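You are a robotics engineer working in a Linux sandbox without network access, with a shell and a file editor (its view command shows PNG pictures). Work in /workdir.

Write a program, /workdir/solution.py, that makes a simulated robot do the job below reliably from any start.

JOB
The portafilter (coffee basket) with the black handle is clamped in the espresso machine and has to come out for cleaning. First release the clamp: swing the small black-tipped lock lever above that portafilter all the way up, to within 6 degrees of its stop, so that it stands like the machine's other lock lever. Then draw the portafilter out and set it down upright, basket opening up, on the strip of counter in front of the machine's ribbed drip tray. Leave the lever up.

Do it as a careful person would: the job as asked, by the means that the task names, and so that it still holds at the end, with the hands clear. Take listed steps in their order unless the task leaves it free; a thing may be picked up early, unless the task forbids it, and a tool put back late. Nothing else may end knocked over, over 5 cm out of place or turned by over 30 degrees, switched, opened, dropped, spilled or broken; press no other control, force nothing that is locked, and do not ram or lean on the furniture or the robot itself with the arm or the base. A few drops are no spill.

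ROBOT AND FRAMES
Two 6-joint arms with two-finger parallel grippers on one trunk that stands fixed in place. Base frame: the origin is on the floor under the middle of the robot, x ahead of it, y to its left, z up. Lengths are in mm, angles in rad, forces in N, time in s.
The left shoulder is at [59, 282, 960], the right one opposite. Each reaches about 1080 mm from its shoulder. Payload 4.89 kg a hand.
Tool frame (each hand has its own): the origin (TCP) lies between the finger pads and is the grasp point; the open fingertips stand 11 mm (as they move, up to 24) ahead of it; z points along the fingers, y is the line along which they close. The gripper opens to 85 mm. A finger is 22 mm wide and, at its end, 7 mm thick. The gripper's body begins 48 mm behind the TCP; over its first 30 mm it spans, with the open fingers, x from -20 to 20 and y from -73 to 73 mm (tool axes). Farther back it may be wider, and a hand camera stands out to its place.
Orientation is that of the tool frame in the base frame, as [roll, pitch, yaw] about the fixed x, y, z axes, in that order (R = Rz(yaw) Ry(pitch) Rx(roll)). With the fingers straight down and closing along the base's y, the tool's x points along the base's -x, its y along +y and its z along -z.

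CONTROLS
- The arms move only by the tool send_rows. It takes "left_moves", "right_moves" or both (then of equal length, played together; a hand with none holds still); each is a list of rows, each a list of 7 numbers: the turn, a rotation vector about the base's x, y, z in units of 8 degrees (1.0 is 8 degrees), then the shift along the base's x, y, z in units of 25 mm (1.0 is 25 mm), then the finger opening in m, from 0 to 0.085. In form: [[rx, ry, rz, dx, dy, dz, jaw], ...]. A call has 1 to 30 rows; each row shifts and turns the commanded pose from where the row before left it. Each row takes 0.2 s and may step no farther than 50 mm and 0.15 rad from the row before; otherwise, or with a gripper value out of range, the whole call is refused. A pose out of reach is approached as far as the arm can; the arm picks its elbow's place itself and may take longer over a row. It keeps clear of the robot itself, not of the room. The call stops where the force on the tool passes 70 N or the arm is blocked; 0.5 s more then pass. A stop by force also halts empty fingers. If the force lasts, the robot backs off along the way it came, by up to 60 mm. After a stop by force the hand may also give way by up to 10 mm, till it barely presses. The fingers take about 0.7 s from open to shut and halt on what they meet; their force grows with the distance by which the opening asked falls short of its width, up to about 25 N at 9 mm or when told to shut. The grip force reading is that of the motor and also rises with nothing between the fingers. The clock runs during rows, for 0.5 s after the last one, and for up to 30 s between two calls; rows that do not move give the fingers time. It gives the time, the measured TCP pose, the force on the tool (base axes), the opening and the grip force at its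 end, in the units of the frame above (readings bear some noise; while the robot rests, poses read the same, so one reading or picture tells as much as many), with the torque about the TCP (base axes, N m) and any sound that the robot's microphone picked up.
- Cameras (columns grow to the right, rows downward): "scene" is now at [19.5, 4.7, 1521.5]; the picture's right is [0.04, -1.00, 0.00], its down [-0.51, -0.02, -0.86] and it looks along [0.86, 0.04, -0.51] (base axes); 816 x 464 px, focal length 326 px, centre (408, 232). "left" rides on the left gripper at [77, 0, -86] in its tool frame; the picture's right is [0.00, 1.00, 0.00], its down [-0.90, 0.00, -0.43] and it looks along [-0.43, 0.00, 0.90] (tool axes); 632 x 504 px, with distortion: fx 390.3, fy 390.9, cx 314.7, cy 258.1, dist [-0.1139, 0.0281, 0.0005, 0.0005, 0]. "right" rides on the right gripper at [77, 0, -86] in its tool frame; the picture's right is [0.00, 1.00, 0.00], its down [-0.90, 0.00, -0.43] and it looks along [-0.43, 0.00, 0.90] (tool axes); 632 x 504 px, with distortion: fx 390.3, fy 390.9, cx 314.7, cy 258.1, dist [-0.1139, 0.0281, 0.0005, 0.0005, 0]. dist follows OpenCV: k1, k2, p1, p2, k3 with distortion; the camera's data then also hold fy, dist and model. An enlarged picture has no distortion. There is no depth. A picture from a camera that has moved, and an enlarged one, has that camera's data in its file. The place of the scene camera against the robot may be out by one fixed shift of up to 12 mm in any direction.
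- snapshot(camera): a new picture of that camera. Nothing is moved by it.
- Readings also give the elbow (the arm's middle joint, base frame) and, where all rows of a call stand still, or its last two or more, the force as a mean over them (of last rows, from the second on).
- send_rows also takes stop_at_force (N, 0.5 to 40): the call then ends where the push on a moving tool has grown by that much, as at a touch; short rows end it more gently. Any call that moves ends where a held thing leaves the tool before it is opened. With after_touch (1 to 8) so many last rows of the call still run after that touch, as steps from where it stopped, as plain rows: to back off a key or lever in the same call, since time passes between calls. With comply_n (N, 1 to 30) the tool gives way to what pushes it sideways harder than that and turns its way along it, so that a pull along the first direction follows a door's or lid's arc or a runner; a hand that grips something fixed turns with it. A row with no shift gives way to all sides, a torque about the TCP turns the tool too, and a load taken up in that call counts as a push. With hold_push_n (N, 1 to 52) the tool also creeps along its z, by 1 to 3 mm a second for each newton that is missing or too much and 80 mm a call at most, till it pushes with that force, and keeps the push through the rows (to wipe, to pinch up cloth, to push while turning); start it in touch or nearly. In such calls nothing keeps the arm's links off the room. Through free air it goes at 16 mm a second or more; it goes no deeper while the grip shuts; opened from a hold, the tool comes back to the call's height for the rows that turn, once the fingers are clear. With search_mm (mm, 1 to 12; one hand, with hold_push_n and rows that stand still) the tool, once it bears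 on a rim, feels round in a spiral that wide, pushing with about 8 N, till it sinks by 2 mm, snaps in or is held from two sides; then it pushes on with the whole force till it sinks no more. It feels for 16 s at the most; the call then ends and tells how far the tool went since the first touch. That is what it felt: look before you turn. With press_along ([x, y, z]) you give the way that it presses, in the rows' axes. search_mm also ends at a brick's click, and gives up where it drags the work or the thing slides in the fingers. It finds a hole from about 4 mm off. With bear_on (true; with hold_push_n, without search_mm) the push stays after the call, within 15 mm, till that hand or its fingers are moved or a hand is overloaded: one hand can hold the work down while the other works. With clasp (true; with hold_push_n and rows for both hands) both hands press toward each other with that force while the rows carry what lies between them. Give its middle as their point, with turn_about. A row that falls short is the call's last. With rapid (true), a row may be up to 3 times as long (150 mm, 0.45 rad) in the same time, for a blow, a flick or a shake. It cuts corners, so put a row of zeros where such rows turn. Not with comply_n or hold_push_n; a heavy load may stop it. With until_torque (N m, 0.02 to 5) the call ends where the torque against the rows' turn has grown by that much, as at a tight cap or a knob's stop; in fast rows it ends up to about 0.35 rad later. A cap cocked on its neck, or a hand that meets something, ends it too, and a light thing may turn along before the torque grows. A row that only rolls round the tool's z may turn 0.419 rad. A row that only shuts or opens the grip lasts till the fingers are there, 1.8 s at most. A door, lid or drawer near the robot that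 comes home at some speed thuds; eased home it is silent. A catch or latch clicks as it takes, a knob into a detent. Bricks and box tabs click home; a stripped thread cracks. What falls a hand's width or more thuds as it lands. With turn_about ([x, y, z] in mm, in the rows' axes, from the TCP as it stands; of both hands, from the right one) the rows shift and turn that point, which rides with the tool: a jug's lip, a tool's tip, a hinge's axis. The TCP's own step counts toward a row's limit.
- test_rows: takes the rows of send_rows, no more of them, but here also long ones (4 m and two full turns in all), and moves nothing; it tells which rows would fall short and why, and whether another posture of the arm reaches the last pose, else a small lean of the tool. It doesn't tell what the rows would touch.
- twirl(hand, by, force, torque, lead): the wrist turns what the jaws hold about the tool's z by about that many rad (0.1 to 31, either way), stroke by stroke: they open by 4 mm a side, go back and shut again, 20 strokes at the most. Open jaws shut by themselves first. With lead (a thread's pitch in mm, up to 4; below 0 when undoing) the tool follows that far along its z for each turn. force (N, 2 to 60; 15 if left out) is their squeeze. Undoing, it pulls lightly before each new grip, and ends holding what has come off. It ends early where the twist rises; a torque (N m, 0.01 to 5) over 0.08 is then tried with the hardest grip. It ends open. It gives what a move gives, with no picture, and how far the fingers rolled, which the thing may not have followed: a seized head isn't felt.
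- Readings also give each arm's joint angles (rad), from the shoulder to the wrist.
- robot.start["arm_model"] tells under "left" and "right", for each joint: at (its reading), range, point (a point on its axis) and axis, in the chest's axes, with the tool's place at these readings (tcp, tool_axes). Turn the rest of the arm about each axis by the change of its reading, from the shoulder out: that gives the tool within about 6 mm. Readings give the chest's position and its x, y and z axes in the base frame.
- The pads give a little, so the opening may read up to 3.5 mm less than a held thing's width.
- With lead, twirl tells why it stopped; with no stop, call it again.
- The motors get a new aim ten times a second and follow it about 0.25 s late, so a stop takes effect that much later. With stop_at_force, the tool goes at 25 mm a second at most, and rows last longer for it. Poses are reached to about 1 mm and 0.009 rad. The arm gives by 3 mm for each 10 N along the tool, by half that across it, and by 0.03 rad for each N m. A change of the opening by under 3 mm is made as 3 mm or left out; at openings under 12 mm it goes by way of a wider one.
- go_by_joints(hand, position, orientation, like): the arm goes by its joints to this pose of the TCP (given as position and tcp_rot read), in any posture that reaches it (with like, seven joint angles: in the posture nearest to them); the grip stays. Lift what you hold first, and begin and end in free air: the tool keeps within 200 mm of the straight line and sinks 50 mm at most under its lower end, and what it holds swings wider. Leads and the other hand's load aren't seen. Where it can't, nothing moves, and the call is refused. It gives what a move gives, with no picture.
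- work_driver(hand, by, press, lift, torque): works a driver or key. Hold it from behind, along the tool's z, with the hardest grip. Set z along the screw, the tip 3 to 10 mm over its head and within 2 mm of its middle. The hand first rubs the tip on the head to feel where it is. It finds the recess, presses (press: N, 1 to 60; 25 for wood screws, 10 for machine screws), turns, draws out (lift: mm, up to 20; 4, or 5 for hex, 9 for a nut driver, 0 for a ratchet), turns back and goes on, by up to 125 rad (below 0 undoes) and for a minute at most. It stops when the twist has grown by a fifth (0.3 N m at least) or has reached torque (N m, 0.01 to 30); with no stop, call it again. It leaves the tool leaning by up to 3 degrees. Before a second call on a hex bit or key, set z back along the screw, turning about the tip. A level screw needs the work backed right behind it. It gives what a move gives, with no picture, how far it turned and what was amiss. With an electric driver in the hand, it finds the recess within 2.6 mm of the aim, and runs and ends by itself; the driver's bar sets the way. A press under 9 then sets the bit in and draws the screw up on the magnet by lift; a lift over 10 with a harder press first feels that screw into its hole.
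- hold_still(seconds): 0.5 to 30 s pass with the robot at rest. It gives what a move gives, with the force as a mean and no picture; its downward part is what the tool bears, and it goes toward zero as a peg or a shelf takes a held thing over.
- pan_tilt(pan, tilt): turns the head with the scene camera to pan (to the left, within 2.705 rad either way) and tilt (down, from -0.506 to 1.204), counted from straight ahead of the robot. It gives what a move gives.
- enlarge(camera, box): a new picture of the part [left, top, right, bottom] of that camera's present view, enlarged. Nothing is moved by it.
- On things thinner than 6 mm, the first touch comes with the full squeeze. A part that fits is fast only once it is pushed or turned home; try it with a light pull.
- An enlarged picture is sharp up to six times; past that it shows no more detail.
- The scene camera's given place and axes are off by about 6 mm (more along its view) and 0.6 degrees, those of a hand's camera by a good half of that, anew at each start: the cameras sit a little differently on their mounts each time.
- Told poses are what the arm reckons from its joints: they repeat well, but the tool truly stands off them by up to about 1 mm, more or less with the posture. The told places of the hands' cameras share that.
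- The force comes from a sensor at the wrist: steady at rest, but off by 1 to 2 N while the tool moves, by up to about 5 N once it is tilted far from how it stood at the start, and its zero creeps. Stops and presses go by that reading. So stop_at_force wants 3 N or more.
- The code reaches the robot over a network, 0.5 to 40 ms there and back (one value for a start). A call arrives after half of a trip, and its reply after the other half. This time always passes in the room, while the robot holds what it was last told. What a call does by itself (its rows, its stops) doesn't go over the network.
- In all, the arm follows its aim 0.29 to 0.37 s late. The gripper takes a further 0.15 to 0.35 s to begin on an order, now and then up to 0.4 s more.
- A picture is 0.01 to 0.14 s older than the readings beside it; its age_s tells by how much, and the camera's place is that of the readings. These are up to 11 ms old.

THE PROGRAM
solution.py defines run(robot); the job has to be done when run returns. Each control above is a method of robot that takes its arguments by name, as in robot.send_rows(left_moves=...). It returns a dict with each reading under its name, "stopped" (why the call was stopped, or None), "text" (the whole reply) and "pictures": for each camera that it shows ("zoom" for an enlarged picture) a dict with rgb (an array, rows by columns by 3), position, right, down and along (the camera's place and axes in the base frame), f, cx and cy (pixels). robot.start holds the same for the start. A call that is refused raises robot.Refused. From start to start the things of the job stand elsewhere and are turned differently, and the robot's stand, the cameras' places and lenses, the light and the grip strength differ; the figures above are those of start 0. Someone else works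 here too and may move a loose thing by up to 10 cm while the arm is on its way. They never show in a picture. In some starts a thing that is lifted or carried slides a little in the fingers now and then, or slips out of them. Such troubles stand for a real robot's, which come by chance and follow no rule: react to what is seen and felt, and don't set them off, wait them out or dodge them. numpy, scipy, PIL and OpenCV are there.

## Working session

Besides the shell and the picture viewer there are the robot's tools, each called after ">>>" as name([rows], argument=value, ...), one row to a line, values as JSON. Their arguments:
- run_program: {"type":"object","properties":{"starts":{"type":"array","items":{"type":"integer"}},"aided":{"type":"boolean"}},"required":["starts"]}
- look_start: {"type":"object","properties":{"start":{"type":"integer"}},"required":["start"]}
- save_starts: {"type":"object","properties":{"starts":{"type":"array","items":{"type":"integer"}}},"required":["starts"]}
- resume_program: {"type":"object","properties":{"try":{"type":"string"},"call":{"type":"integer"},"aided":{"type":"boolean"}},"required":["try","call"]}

Start 0 reads:
clock: 0.0
left_position: [512.9, 281.4, 1229.2]
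left_tcp_rot: [3.141, 0.0, 3.14]
left_contact_force: [0.0, 0.0, 0.0]
left_moment: [0.0, 0.0, 0.0]
left_width: 85.1
left_finger_force: 0.0
left_joint angles: [0.009, -0.066, 0.0, 1.412, 1.346, 1.571, 0.009]
left_elbow: [32.0, 413.1, 1384.0]
right_position: [333.3, -199.9, 1457.9]
right_tcp_rot: [-3.14, 0.0, -3.141]
right_contact_force: [0.0, 0.0, 0.0]
right_moment: [0.0, 0.0, 0.0]
right_width: 85.1
right_finger_force: 0.1
right_joint angles: [0.288, -0.021, 0.0, 0.66, 0.639, 1.573, 0.288]
right_elbow: [49.0, -415.9, 1385.0]
chest position: [0.1, 0.1, 960.0]
chest axes: [[1.0, -0.0004, 0.0], [0.0004, 1.0, 0.0], [0.0, 0.0, 1.0]]
head pan, tilt: [0.045, 0.534]
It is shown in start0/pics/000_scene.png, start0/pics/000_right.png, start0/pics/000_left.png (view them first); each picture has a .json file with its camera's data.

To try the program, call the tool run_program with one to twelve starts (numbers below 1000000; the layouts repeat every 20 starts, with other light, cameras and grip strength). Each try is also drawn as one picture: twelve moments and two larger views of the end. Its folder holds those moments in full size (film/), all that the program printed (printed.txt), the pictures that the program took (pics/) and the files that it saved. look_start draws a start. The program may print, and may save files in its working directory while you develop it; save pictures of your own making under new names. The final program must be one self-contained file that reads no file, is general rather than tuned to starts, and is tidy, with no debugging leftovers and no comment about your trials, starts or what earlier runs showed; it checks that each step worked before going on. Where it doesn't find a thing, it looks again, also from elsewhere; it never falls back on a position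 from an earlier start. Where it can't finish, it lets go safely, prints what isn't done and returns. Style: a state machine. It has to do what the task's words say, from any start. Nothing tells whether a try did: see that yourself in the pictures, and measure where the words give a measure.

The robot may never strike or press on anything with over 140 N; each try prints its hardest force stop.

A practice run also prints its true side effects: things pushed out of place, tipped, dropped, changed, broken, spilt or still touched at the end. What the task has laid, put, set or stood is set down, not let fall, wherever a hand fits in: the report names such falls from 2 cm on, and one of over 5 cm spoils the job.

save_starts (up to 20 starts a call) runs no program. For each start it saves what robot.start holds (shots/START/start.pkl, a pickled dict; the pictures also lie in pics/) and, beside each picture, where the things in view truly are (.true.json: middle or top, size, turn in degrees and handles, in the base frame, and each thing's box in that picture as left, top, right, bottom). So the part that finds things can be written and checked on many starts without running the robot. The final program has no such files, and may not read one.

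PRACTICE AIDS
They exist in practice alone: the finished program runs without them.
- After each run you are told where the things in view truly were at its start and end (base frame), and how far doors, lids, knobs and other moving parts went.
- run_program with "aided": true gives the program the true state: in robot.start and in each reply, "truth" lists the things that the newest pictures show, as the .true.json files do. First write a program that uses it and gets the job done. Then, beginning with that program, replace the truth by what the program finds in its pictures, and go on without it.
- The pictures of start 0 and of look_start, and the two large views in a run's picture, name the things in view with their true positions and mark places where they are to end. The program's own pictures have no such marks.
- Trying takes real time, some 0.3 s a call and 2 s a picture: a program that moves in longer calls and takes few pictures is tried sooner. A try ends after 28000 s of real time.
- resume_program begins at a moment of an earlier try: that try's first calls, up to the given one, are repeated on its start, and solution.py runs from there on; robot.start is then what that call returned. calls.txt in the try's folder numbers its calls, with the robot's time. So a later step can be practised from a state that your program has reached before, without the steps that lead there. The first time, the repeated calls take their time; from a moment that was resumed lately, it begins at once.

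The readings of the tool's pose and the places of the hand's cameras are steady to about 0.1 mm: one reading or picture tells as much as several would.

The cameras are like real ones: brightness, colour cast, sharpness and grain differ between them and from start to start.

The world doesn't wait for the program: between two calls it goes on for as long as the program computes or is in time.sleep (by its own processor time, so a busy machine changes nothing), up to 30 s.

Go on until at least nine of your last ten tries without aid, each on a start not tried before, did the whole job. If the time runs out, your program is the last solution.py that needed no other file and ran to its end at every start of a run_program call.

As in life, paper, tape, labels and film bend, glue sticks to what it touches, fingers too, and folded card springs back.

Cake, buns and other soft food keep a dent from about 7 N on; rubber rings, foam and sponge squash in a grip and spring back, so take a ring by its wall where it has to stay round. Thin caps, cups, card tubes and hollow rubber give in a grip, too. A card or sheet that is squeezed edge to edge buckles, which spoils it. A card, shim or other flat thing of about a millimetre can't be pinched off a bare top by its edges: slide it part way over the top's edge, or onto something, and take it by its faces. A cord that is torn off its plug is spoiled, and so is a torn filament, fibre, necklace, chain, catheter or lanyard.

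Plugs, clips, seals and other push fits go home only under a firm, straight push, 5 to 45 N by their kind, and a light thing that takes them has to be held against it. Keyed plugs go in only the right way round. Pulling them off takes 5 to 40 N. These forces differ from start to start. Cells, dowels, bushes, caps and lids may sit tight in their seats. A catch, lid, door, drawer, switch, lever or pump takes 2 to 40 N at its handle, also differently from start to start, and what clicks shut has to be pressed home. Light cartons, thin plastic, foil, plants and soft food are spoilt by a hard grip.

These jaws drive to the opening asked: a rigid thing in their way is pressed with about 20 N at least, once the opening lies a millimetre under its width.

```bash
cd /workdir; ls -laR . | head -50; for f in start0/pics/*.json; do echo $f; cat $f; echo; done; nproc; python3 --version; pip list 2>/dev/null
```

```text
.:
total 16
drwxr-xr-x  4 agent agent 4096 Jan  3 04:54 .
drwxr-xr-x 22 root  root  4096 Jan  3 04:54 ..
drwxr-xr-x  2 agent agent 4096 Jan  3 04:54 pics
drwxr-xr-x  3 agent agent 4096 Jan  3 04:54 start0

./pics:
total 8
drwxr-xr-x 2 agent agent 4096 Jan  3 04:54 .
drwxr-xr-x 4 agent agent 4096 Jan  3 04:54 ..

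./start0:
total 12
drwxr-xr-x 3 agent agent 4096 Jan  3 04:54 .
drwxr-xr-x 4 agent agent 4096 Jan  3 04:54 ..
drwxr-xr-x 2 agent agent 4096 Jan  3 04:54 pics

./start0/pics:
total 1540
drwxr-xr-x 2 agent agent   4096 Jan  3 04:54 .
drwxr-xr-x 3 agent agent   4096 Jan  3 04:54 ..
-rw-r--r-- 1 agent agent    269 Jan  1  1970 000_left.json
-rw-r--r-- 1 agent agent 365646 Jan  1  1970 000_left.png
-rw-r--r-- 1 agent agent    269 Jan  1  1970 000_right.json
-rw-r--r-- 1 agent agent 487657 Jan  1  1970 000_right.png
-rw-r--r-- 1 agent agent    190 Jan  1  1970 000_scene.json
-rw-r--r-- 1 agent agent 696188 Jan  1  1970 000_scene.png
start0/pics/000_left.json
{"position": [436.4, 281.1, 1315.8], "right": [-0.0003, 1.0, 0.0005], "down": [0.9037, 0.0001, 0.4283], "along": [0.4283, 0.0006, -0.9037], "f": 390.3, "cx": 314.7, "cy": 258.1, "fy": 390.9, "dist": [-0.1139, 0.0281, 0.0005, 0.0005, 0], "model": "radial", "age_s": 0.1}
start0/pics/000_right.json
{"position": [257.4, -199.8, 1542.7], "right": [-0.0013, 1.0, -0.0006], "down": [0.903, 0.0014, 0.4297], "along": [0.4297, -0.0, -0.903], "f": 390.3, "cx": 314.7, "cy": 258.1, "fy": 390.9, "dist": [-0.1139, 0.0281, 0.0005, 0.0005, 0], "model": "radial", "age_s": 0.079}
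start0/pics/000_scene.json
{"position": [19.5, 4.7, 1521.5], "right": [0.0443, -0.999, 0.0], "down": [-0.5093, -0.0226, -0.8603], "along": [0.8595, 0.0381, -0.5098], "f": 325.9, "cx": 408.0, "cy": 232.0, "age_s": 0.1}
2
Python 3.13.15
```

View /workdir/start0/pics/000_scene.png

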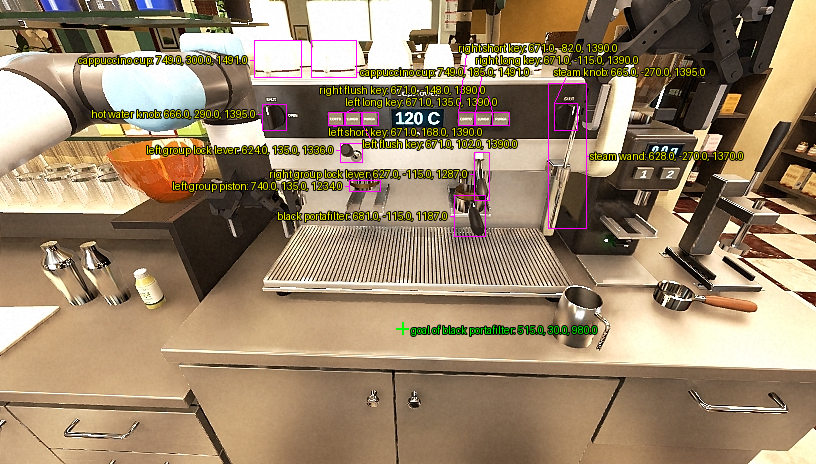

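View /workdir/start0/pics/000_right.png

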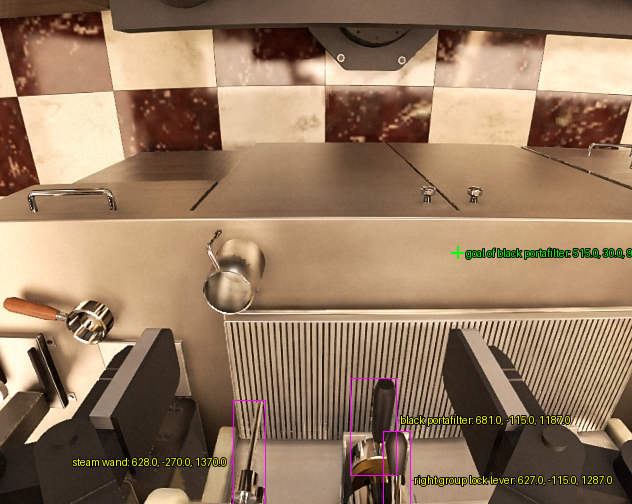

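View /workdir/start0/pics/000_left.png

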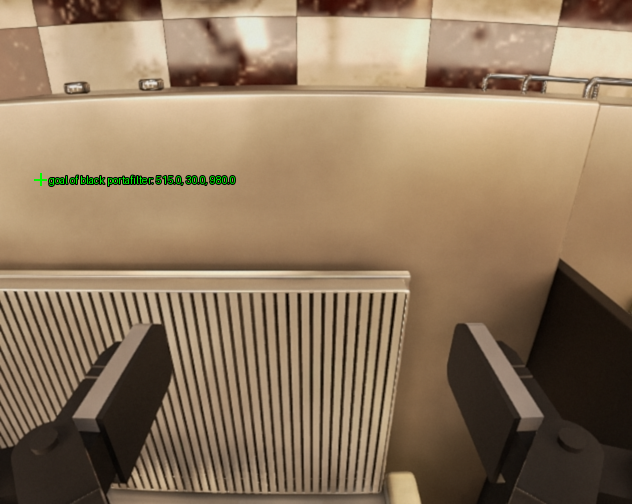

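>>> save_starts(starts=[0,1,2,3,4,5,6,7,8,9,10,11,12,13,14,15,16,17,18,19])

```text
shots/0: start.pkl, pics/000_scene.true.json, pics/000_right.true.json, pics/000_left.true.json
shots/1: start.pkl, pics/000_scene.true.json, pics/000_right.true.json, pics/000_left.true.json
shots/2: start.pkl, pics/000_scene.true.json, pics/000_right.true.json, pics/000_left.true.json
shots/3: start.pkl, pics/000_scene.true.json, pics/000_right.true.json, pics/000_left.true.json
shots/4: start.pkl, pics/000_scene.true.json, pics/000_right.true.json, pics/000_left.true.json
shots/5: start.pkl, pics/000_scene.true.json, pics/000_right.true.json, pics/000_left.true.json
shots/6: start.pkl, pics/000_scene.true.json, pics/000_right.true.json, pics/000_left.true.json
shots/7: start.pkl, pics/000_scene.true.json, pics/000_right.true.json, pics/000_left.true.json
shots/8: start.pkl, pics/000_scene.true.json, pics/000_right.true.json, pics/000_left.true.json
shots/9: start.pkl, pics/000_scene.true.json, pics/000_right.true.json, pics/000_left.true.json
shots/10: start.pkl, pics/000_scene.true.json, pics/000_right.true.json, pics/000_left.true.json
shots/11: start.pkl, pics/000_scene.true.json, pics/000_right.true.json, pics/000_left.true.json
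shots/12: start.pkl, pics/000_scene.true.json, pics/000_right.true.json, pics/000_left.true.json
shots/13: start.pkl, pics/000_scene.true.json, pics/000_right.true.json, pics/000_left.true.json
shots/14: start.pkl, pics/000_scene.true.json, pics/000_right.true.json, pics/000_left.true.json
shots/15: start.pkl, pics/000_scene.true.json, pics/000_right.true.json, pics/000_left.true.json
shots/16: start.pkl, pics/000_scene.true.json, pics/000_right.true.json, pics/000_left.true.json
shots/17: start.pkl, pics/000_scene.true.json, pics/000_right.true.json, pics/000_left.true.json
shots/18: start.pkl, pics/000_scene.true.json, pics/000_right.true.json, pics/000_left.true.json
shots/19: start.pkl, pics/000_scene.true.json, pics/000_right.true.json, pics/000_left.true.json
```

```bash
cd /workdir; ls -R shots/0; cat shots/0/pics/000_scene.true.json; python3 -c "
import pickle
s=pickle.load(open('shots/0/start.pkl','rb'))
for k,v in s.items():
    if k!='pictures': print(k,':',v)
print({k:{a:(b if a!='rgb' else b.shape) for a,b in v.items()} for k,v in s['pictures'].items()})
import cv2,scipy,numpy;print(cv2.__version__,scipy.__version__,numpy.__version__)
"; python3 -c "import torch" ; python3 -c "import sklearn"; python3 -c "import matplotlib"; which gcc g++ cc; free -g
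```

```text
shots/0:
pics
start.pkl

shots/0/pics:
000_left.json
000_left.png
000_left.true.json
000_right.json
000_right.png
000_right.true.json
000_scene.json
000_scene.png
000_scene.true.json
{"time_s": 0.0, "things": [{"name": "right group lock lever", "centre": [627.0, -115.0, 1287.0], "handles": [[602.0, -115.0, 1272.0]], "moves": "turns", "axis": [0.0, -1.0, 0.0], "pivot": [673.0, -115.0, 1315.0], "now": 55.0, "shut_open": [0.0, 55.0], "box": [474, 152, 489, 200]}, {"name": "black portafilter", "centre": [681.0, -115.0, 1187.0], "size": [73.0, 188.0, 34.0], "yaw": -90.0, "tilt": 0, "foot_top_z": [1170.0, 1203.0], "box": [454, 195, 485, 236]}, {"name": "coffee station edge", "top": [515.0, 30.0, 980.0], "size": [840.0, 110.0], "yaw": -90.0}, {"name": "left group lock lever", "centre": [624.0, 135.0, 1336.0], "handles": [[597.0, 135.0, 1348.0]], "moves": "turns", "axis": [0.0, -1.0, 0.0], "pivot": [673.0, 135.0, 1315.0], "now": 0.0, "shut_open": [0.0, 55.0], "box": [340, 143, 362, 162]}, {"name": "hot water knob", "centre": [666.0, 290.0, 1395.0], "handles": [[657.0, 290.0, 1395.0]], "moves": "turns", "axis": [1.0, 0.0, 0.0], "pivot": [676.0, 290.0, 1395.0], "now": 0.0, "shut_open": [0.0, 90.0], "box": [262, 104, 286, 130]}, {"name": "left short key", "centre": [671.0, 168.0, 1390.0], "handles": [[667.0, 168.0, 1390.0]], "moves": "slides", "axis": [1.0, 0.0, 0.0], "now": -0.0, "shut_open": [0.0, 4.0], "box": [328, 112, 344, 125]}, {"name": "left long key", "centre": [671.0, 135.0, 1390.0], "handles": [[667.0, 135.0, 1390.0]], "moves": "slides", "axis": [1.0, 0.0, 0.0], "now": -0.0, "shut_open": [0.0, 4.0], "box": [345, 112, 361, 125]}, {"name": "left group piston", "centre": [740.0, 135.0, 1234.0], "moves": "slides", "axis": [0.0, 0.0, -1.0], "now": 0.0, "shut_open":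 [0.0, 28.0], "box": [349, 180, 380, 191]}, {"name": "left flush key", "centre": [671.0, 102.0, 1390.0], "handles": [[667.0, 102.0, 1390.0]], "moves": "slides", "axis": [1.0, 0.0, 0.0], "now": -0.0, "shut_open": [0.0, 4.0], "box": [362, 112, 378, 125]}, {"name": "steam wand", "centre": [628.0, -270.0, 1370.0], "handles": [[628.0, -270.0, 1438.0]], "moves": "slides", "axis": [0.0, 0.0, -1.0], "now": 0.0, "shut_open": [0.0, 105.0], "box": [548, 83, 586, 228]}, {"name": "steam knob", "centre": [665.0, -270.0, 1395.0], "handles": [[657.0, -270.0, 1395.0]], "moves": "turns", "axis": [1.0, 0.0, 0.0], "pivot": [676.0, -270.0, 1395.0], "now": 0.0, "shut_open": [0.0, 90.0], "box": [554, 103, 577, 130]}, {"name": "right flush key", "centre": [671.0, -148.0, 1390.0], "handles": [[667.0, -148.0, 1390.0]], "moves": "slides", "axis": [1.0, 0.0, 0.0], "now": -0.0, "shut_open": [0.0, 4.0], "box": [492, 112, 509, 125]}, {"name": "right long key", "centre": [671.0, -115.0, 1390.0], "handles": [[667.0, -115.0, 1390.0]], "moves": "slides", "axis": [1.0, 0.0, 0.0], "now": -0.0, "shut_open": [0.0, 4.0], "box": [475, 112, 492, 125]}, {"name": "cappuccino cup", "centre": [749.0, 300.0, 1491.0], "size": [112.0, 86.0, 62.0], "yaw": 180.0, "tilt": 180, "foot_top_z": [1460.0, 1522.0], "box": [254, 40, 301, 77]}, {"name": "right short key", "centre": [671.0, -82.0, 1390.0], "handles": [[667.0, -82.0, 1390.0]], "moves": "slides", "axis": [1.0, 0.0, 0.0], "now": -0.0, "shut_open": [0.0, 4.0], "box": [458, 112, 474, 125]}, {"name": "cappuccino cup", "centre": [749.0, 185.0, 1491.0], "size": [112.0, 86.0, 62.0], "yaw": 180.0, "tilt": 180, "foot_top_z": [1460.0, 1522.0], "box": [311, 40, 356, 77]}]}stopped : None
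text : clock: 0.0
left_position: [512.9, 281.4, 1229.2]
left_tcp_rot: [3.141, 0.0, 3.14]
left_contact_force: [0.0, 0.0, 0.0]
left_moment: [0.0, 0.0, 0.0]
left_width: 85.1
left_finger_force: 0.0
left_joint angles: [0.009, -0.066, 0.0, 1.412, 1.346, 1.571, 0.009]
left_elbow: [32.0, 413.1, 1384.0]
right_position: [333.3, -199.9, 1457.9]
right_tcp_rot: [-3.14, 0.0, -3.141]
right_contact_force: [0.0, 0.0, 0.0]
right_moment: [0.0, 0.0, 0.0]
right_width: 85.1
right_finger_force: 0.1
right_joint angles: [0.288, -0.021, 0.0, 0.66, 0.639, 1.573, 0.288]
right_elbow: [49.0, -415.9, 1385.0]
chest position: [0.1, 0.1, 960.0]
chest axes: [[1.0, -0.0004, 0.0], [0.0004, 1.0, 0.0], [0.0, 0.0, 1.0]]
head pan, tilt: [0.045, 0.534]
clock : 0.0
left_position : [512.9, 281.4, 1229.2]
left_tcp_rot : [3.141, 0.0, 3.14]
left_contact_force : [0.0, 0.0, 0.0]
left_moment : [0.0, 0.0, 0.0]
left_width : 85.1
left_finger_force : 0.0
left_joint angles : [0.009, -0.066, 0.0, 1.412, 1.346, 1.571, 0.009]
left_elbow : [32.0, 413.1, 1384.0]
right_position : [333.3, -199.9, 1457.9]
right_tcp_rot : [-3.14, 0.0, -3.141]
right_contact_force : [0.0, 0.0, 0.0]
right_moment : [0.0, 0.0, 0.0]
right_width : 85.1
right_finger_force : 0.1
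right_joint angles : [0.288, -0.021, 0.0, 0.66, 0.639, 1.573, 0.288]
right_elbow : [49.0, -415.9, 1385.0]
chest position : [0.1, 0.1, 960.0]
chest axes : [[1.0, -0.0004, 0.0], [0.0004, 1.0, 0.0], [0.0, 0.0, 1.0]]
head pan, tilt : [0.045, 0.534]
arm_model : {'left': {'at': [0.00942, -0.0658, 0.0, 1.41249, 1.34582, 1.57062, 0.00838], 'range': [[-2.96706, 2.96706], [-1.65806, 1.95477], [0.0, 0.0], [0.03491, 2.86234], [-1.15192, 4.76475], [-2.96706, 2.96706], [-3.05433, 3.05433]], 'point': [[60.0, 420.0, 0.0], [58.7, 282.0, 0.0], [58.7, 282.0, 0.0], [32.0, 413.3, 424.1], [414.2, 409.6, 511.2], [413.0, 282.6, 511.2], [512.9, 281.7, 411.1]], 'axis': [[0.0, 0.0, -1.0], [0.0095, 1.0, 0.0], [0.0, 0.0, 0.0], [0.0095, 1.0, 0.0], [-0.0095, -1.0, 0.0], [1.0, -0.0095, -0.0009], [0.0009, 0.0001, 1.0]], 'slides': [False, False, False, False, False, False, False], 'tcp': [512.7, 281.7, 269.1], 'tool_axes': [[-1.0, 0.0011, 0.0009], [0.0011, 1.0, -0.0001], [-0.0009, -0.0001, -1.0]]}, 'right': {'at': [0.28815, -0.02094, 0.0, 0.65921, 0.63862, 1.57254, 0.28833], 'range': [[-2.96706, 2.96706], [-1.65806, 1.95477], [0.0, 0.0], [0.03491, 2.86234], [-1.15192, 4.76475], [-2.96706, 2.96706], [-3.05433, 3.05433]], 'point': [[60.0, -420.0, 0.0], [20.8, -287.7, 0.0], [20.8, -287.7, 0.0], [49.5, -415.8, 424.9], [273.4, -349.4, 739.7], [237.3, -227.7, 739.7], [333.3, -199.4, 639.8]], 'axis': [[0.0, 0.0, 1.0], [-0.2842, 0.9588, 0.0], [0.0, 0.0, 0.0], [-0.2842, 0.9588, 0.0], [0.2842, -0.9588, 0.0], [-0.9588, -0.2842, -0.0003], [0.0007, -0.0015, -1.0]], 'slides': [False, False, False, False, False, False, False], 'tcp': [333.4, -199.6, 497.7], 'tool_axes': [[-1.0, 0.0001, -0.0007], [0.0001, 1.0, -0.0015], [0.0007, -0.0015, -1.0]]}}
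{'scene': {'position': array([  19.5,    4.7, 1521.5]), 'right': array([ 0.0443, -0.999 ,  0.    ]), 'down': array([-0.5093, -0.0226, -0.8603]), 'along': array([ 0.8595,  0.0381, -0.5098]), 'f': 325.9, 'cx': 408.0, 'cy': 232.0, 'age_s': 0.1, 'rgb': (464, 816, 3)}, 'right': {'position': array([ 257.4, -199.8, 1542.7]), 'right': array([-1.3e-03,  1.0e+00, -6.0e-04]), 'down': array([0.903 , 0.0014, 0.4297]), 'along': array([ 0.4297, -0.    , -0.903 ]), 'f': 390.3, 'cx': 314.7, 'cy': 258.1, 'fy': 390.9, 'dist': array([-0.1139,  0.0281,  0.0005,  0.0005,  0.    ]), 'model': 'radial', 'age_s': 0.079, 'rgb': (504, 632, 3)}, 'left': {'position': array([ 436.4,  281.1, 1315.8]), 'right': array([-3.e-04,  1.e+00,  5.e-04]), 'down': array([9.037e-01, 1.000e-04, 4.283e-01]), 'along': array([ 4.283e-01,  6.000e-04, -9.037e-01]), 'f': 390.3, 'cx': 314.7, 'cy': 258.1, 'fy': 390.9, 'dist': array([-0.1139,  0.0281,  0.0005,  0.0005,  0.    ]), 'model': 'radial', 'age_s': 0.1, 'rgb': (504, 632, 3)}}
4.12.0 1.16.1 2.3.5
               total        used        free      shared  buff/cache   available
Mem:               3           0           3           0           0           3
Swap:              0           0           0Traceback (most recent call last):
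  File "<string>", line 1, in <module>
    import torch
ModuleNotFoundError: No module named 'torch'
Traceback (most recent call last):
  File "<string>", line 1, in <module>
    import sklearn
ModuleNotFoundError: No module named 'sklearn'
Traceback (most recent call last):
  File "<string>", line 1, in <module>
    import matplotlib
ModuleNotFoundError: No module named 'matplotlib'
which: no gcc in (/usr/local/sbin:/usr/local/bin:/usr/sbin:/usr/bin:/sbin:/bin)
which: no g++ in (/usr/local/sbin:/usr/local/bin:/usr/sbin:/usr/bin:/sbin:/bin)
which: no cc in (/usr/local/sbin:/usr/local/bin:/usr/sbin:/usr/bin:/sbin:/bin)
```

```bash
cd /workdir; mkdir -p v; python3 -c "
import cv2,numpy as np
for k in range(0,20,6):
    ims=[cv2.imread(f'shots/{i}/pics/000_scene.png') for i in range(k,min(k+6,20))]
    for j,im in enumerate(ims): cv2.putText(im,str(k+j),(10,450),0,1,(0,255,0),2)
    cv2.imwrite(f'v/m{k}.png',np.vstack([np.hstack(ims[i:i+2]) for i in range(0,len(ims),2)]))
"
```

```text
(no output)
```

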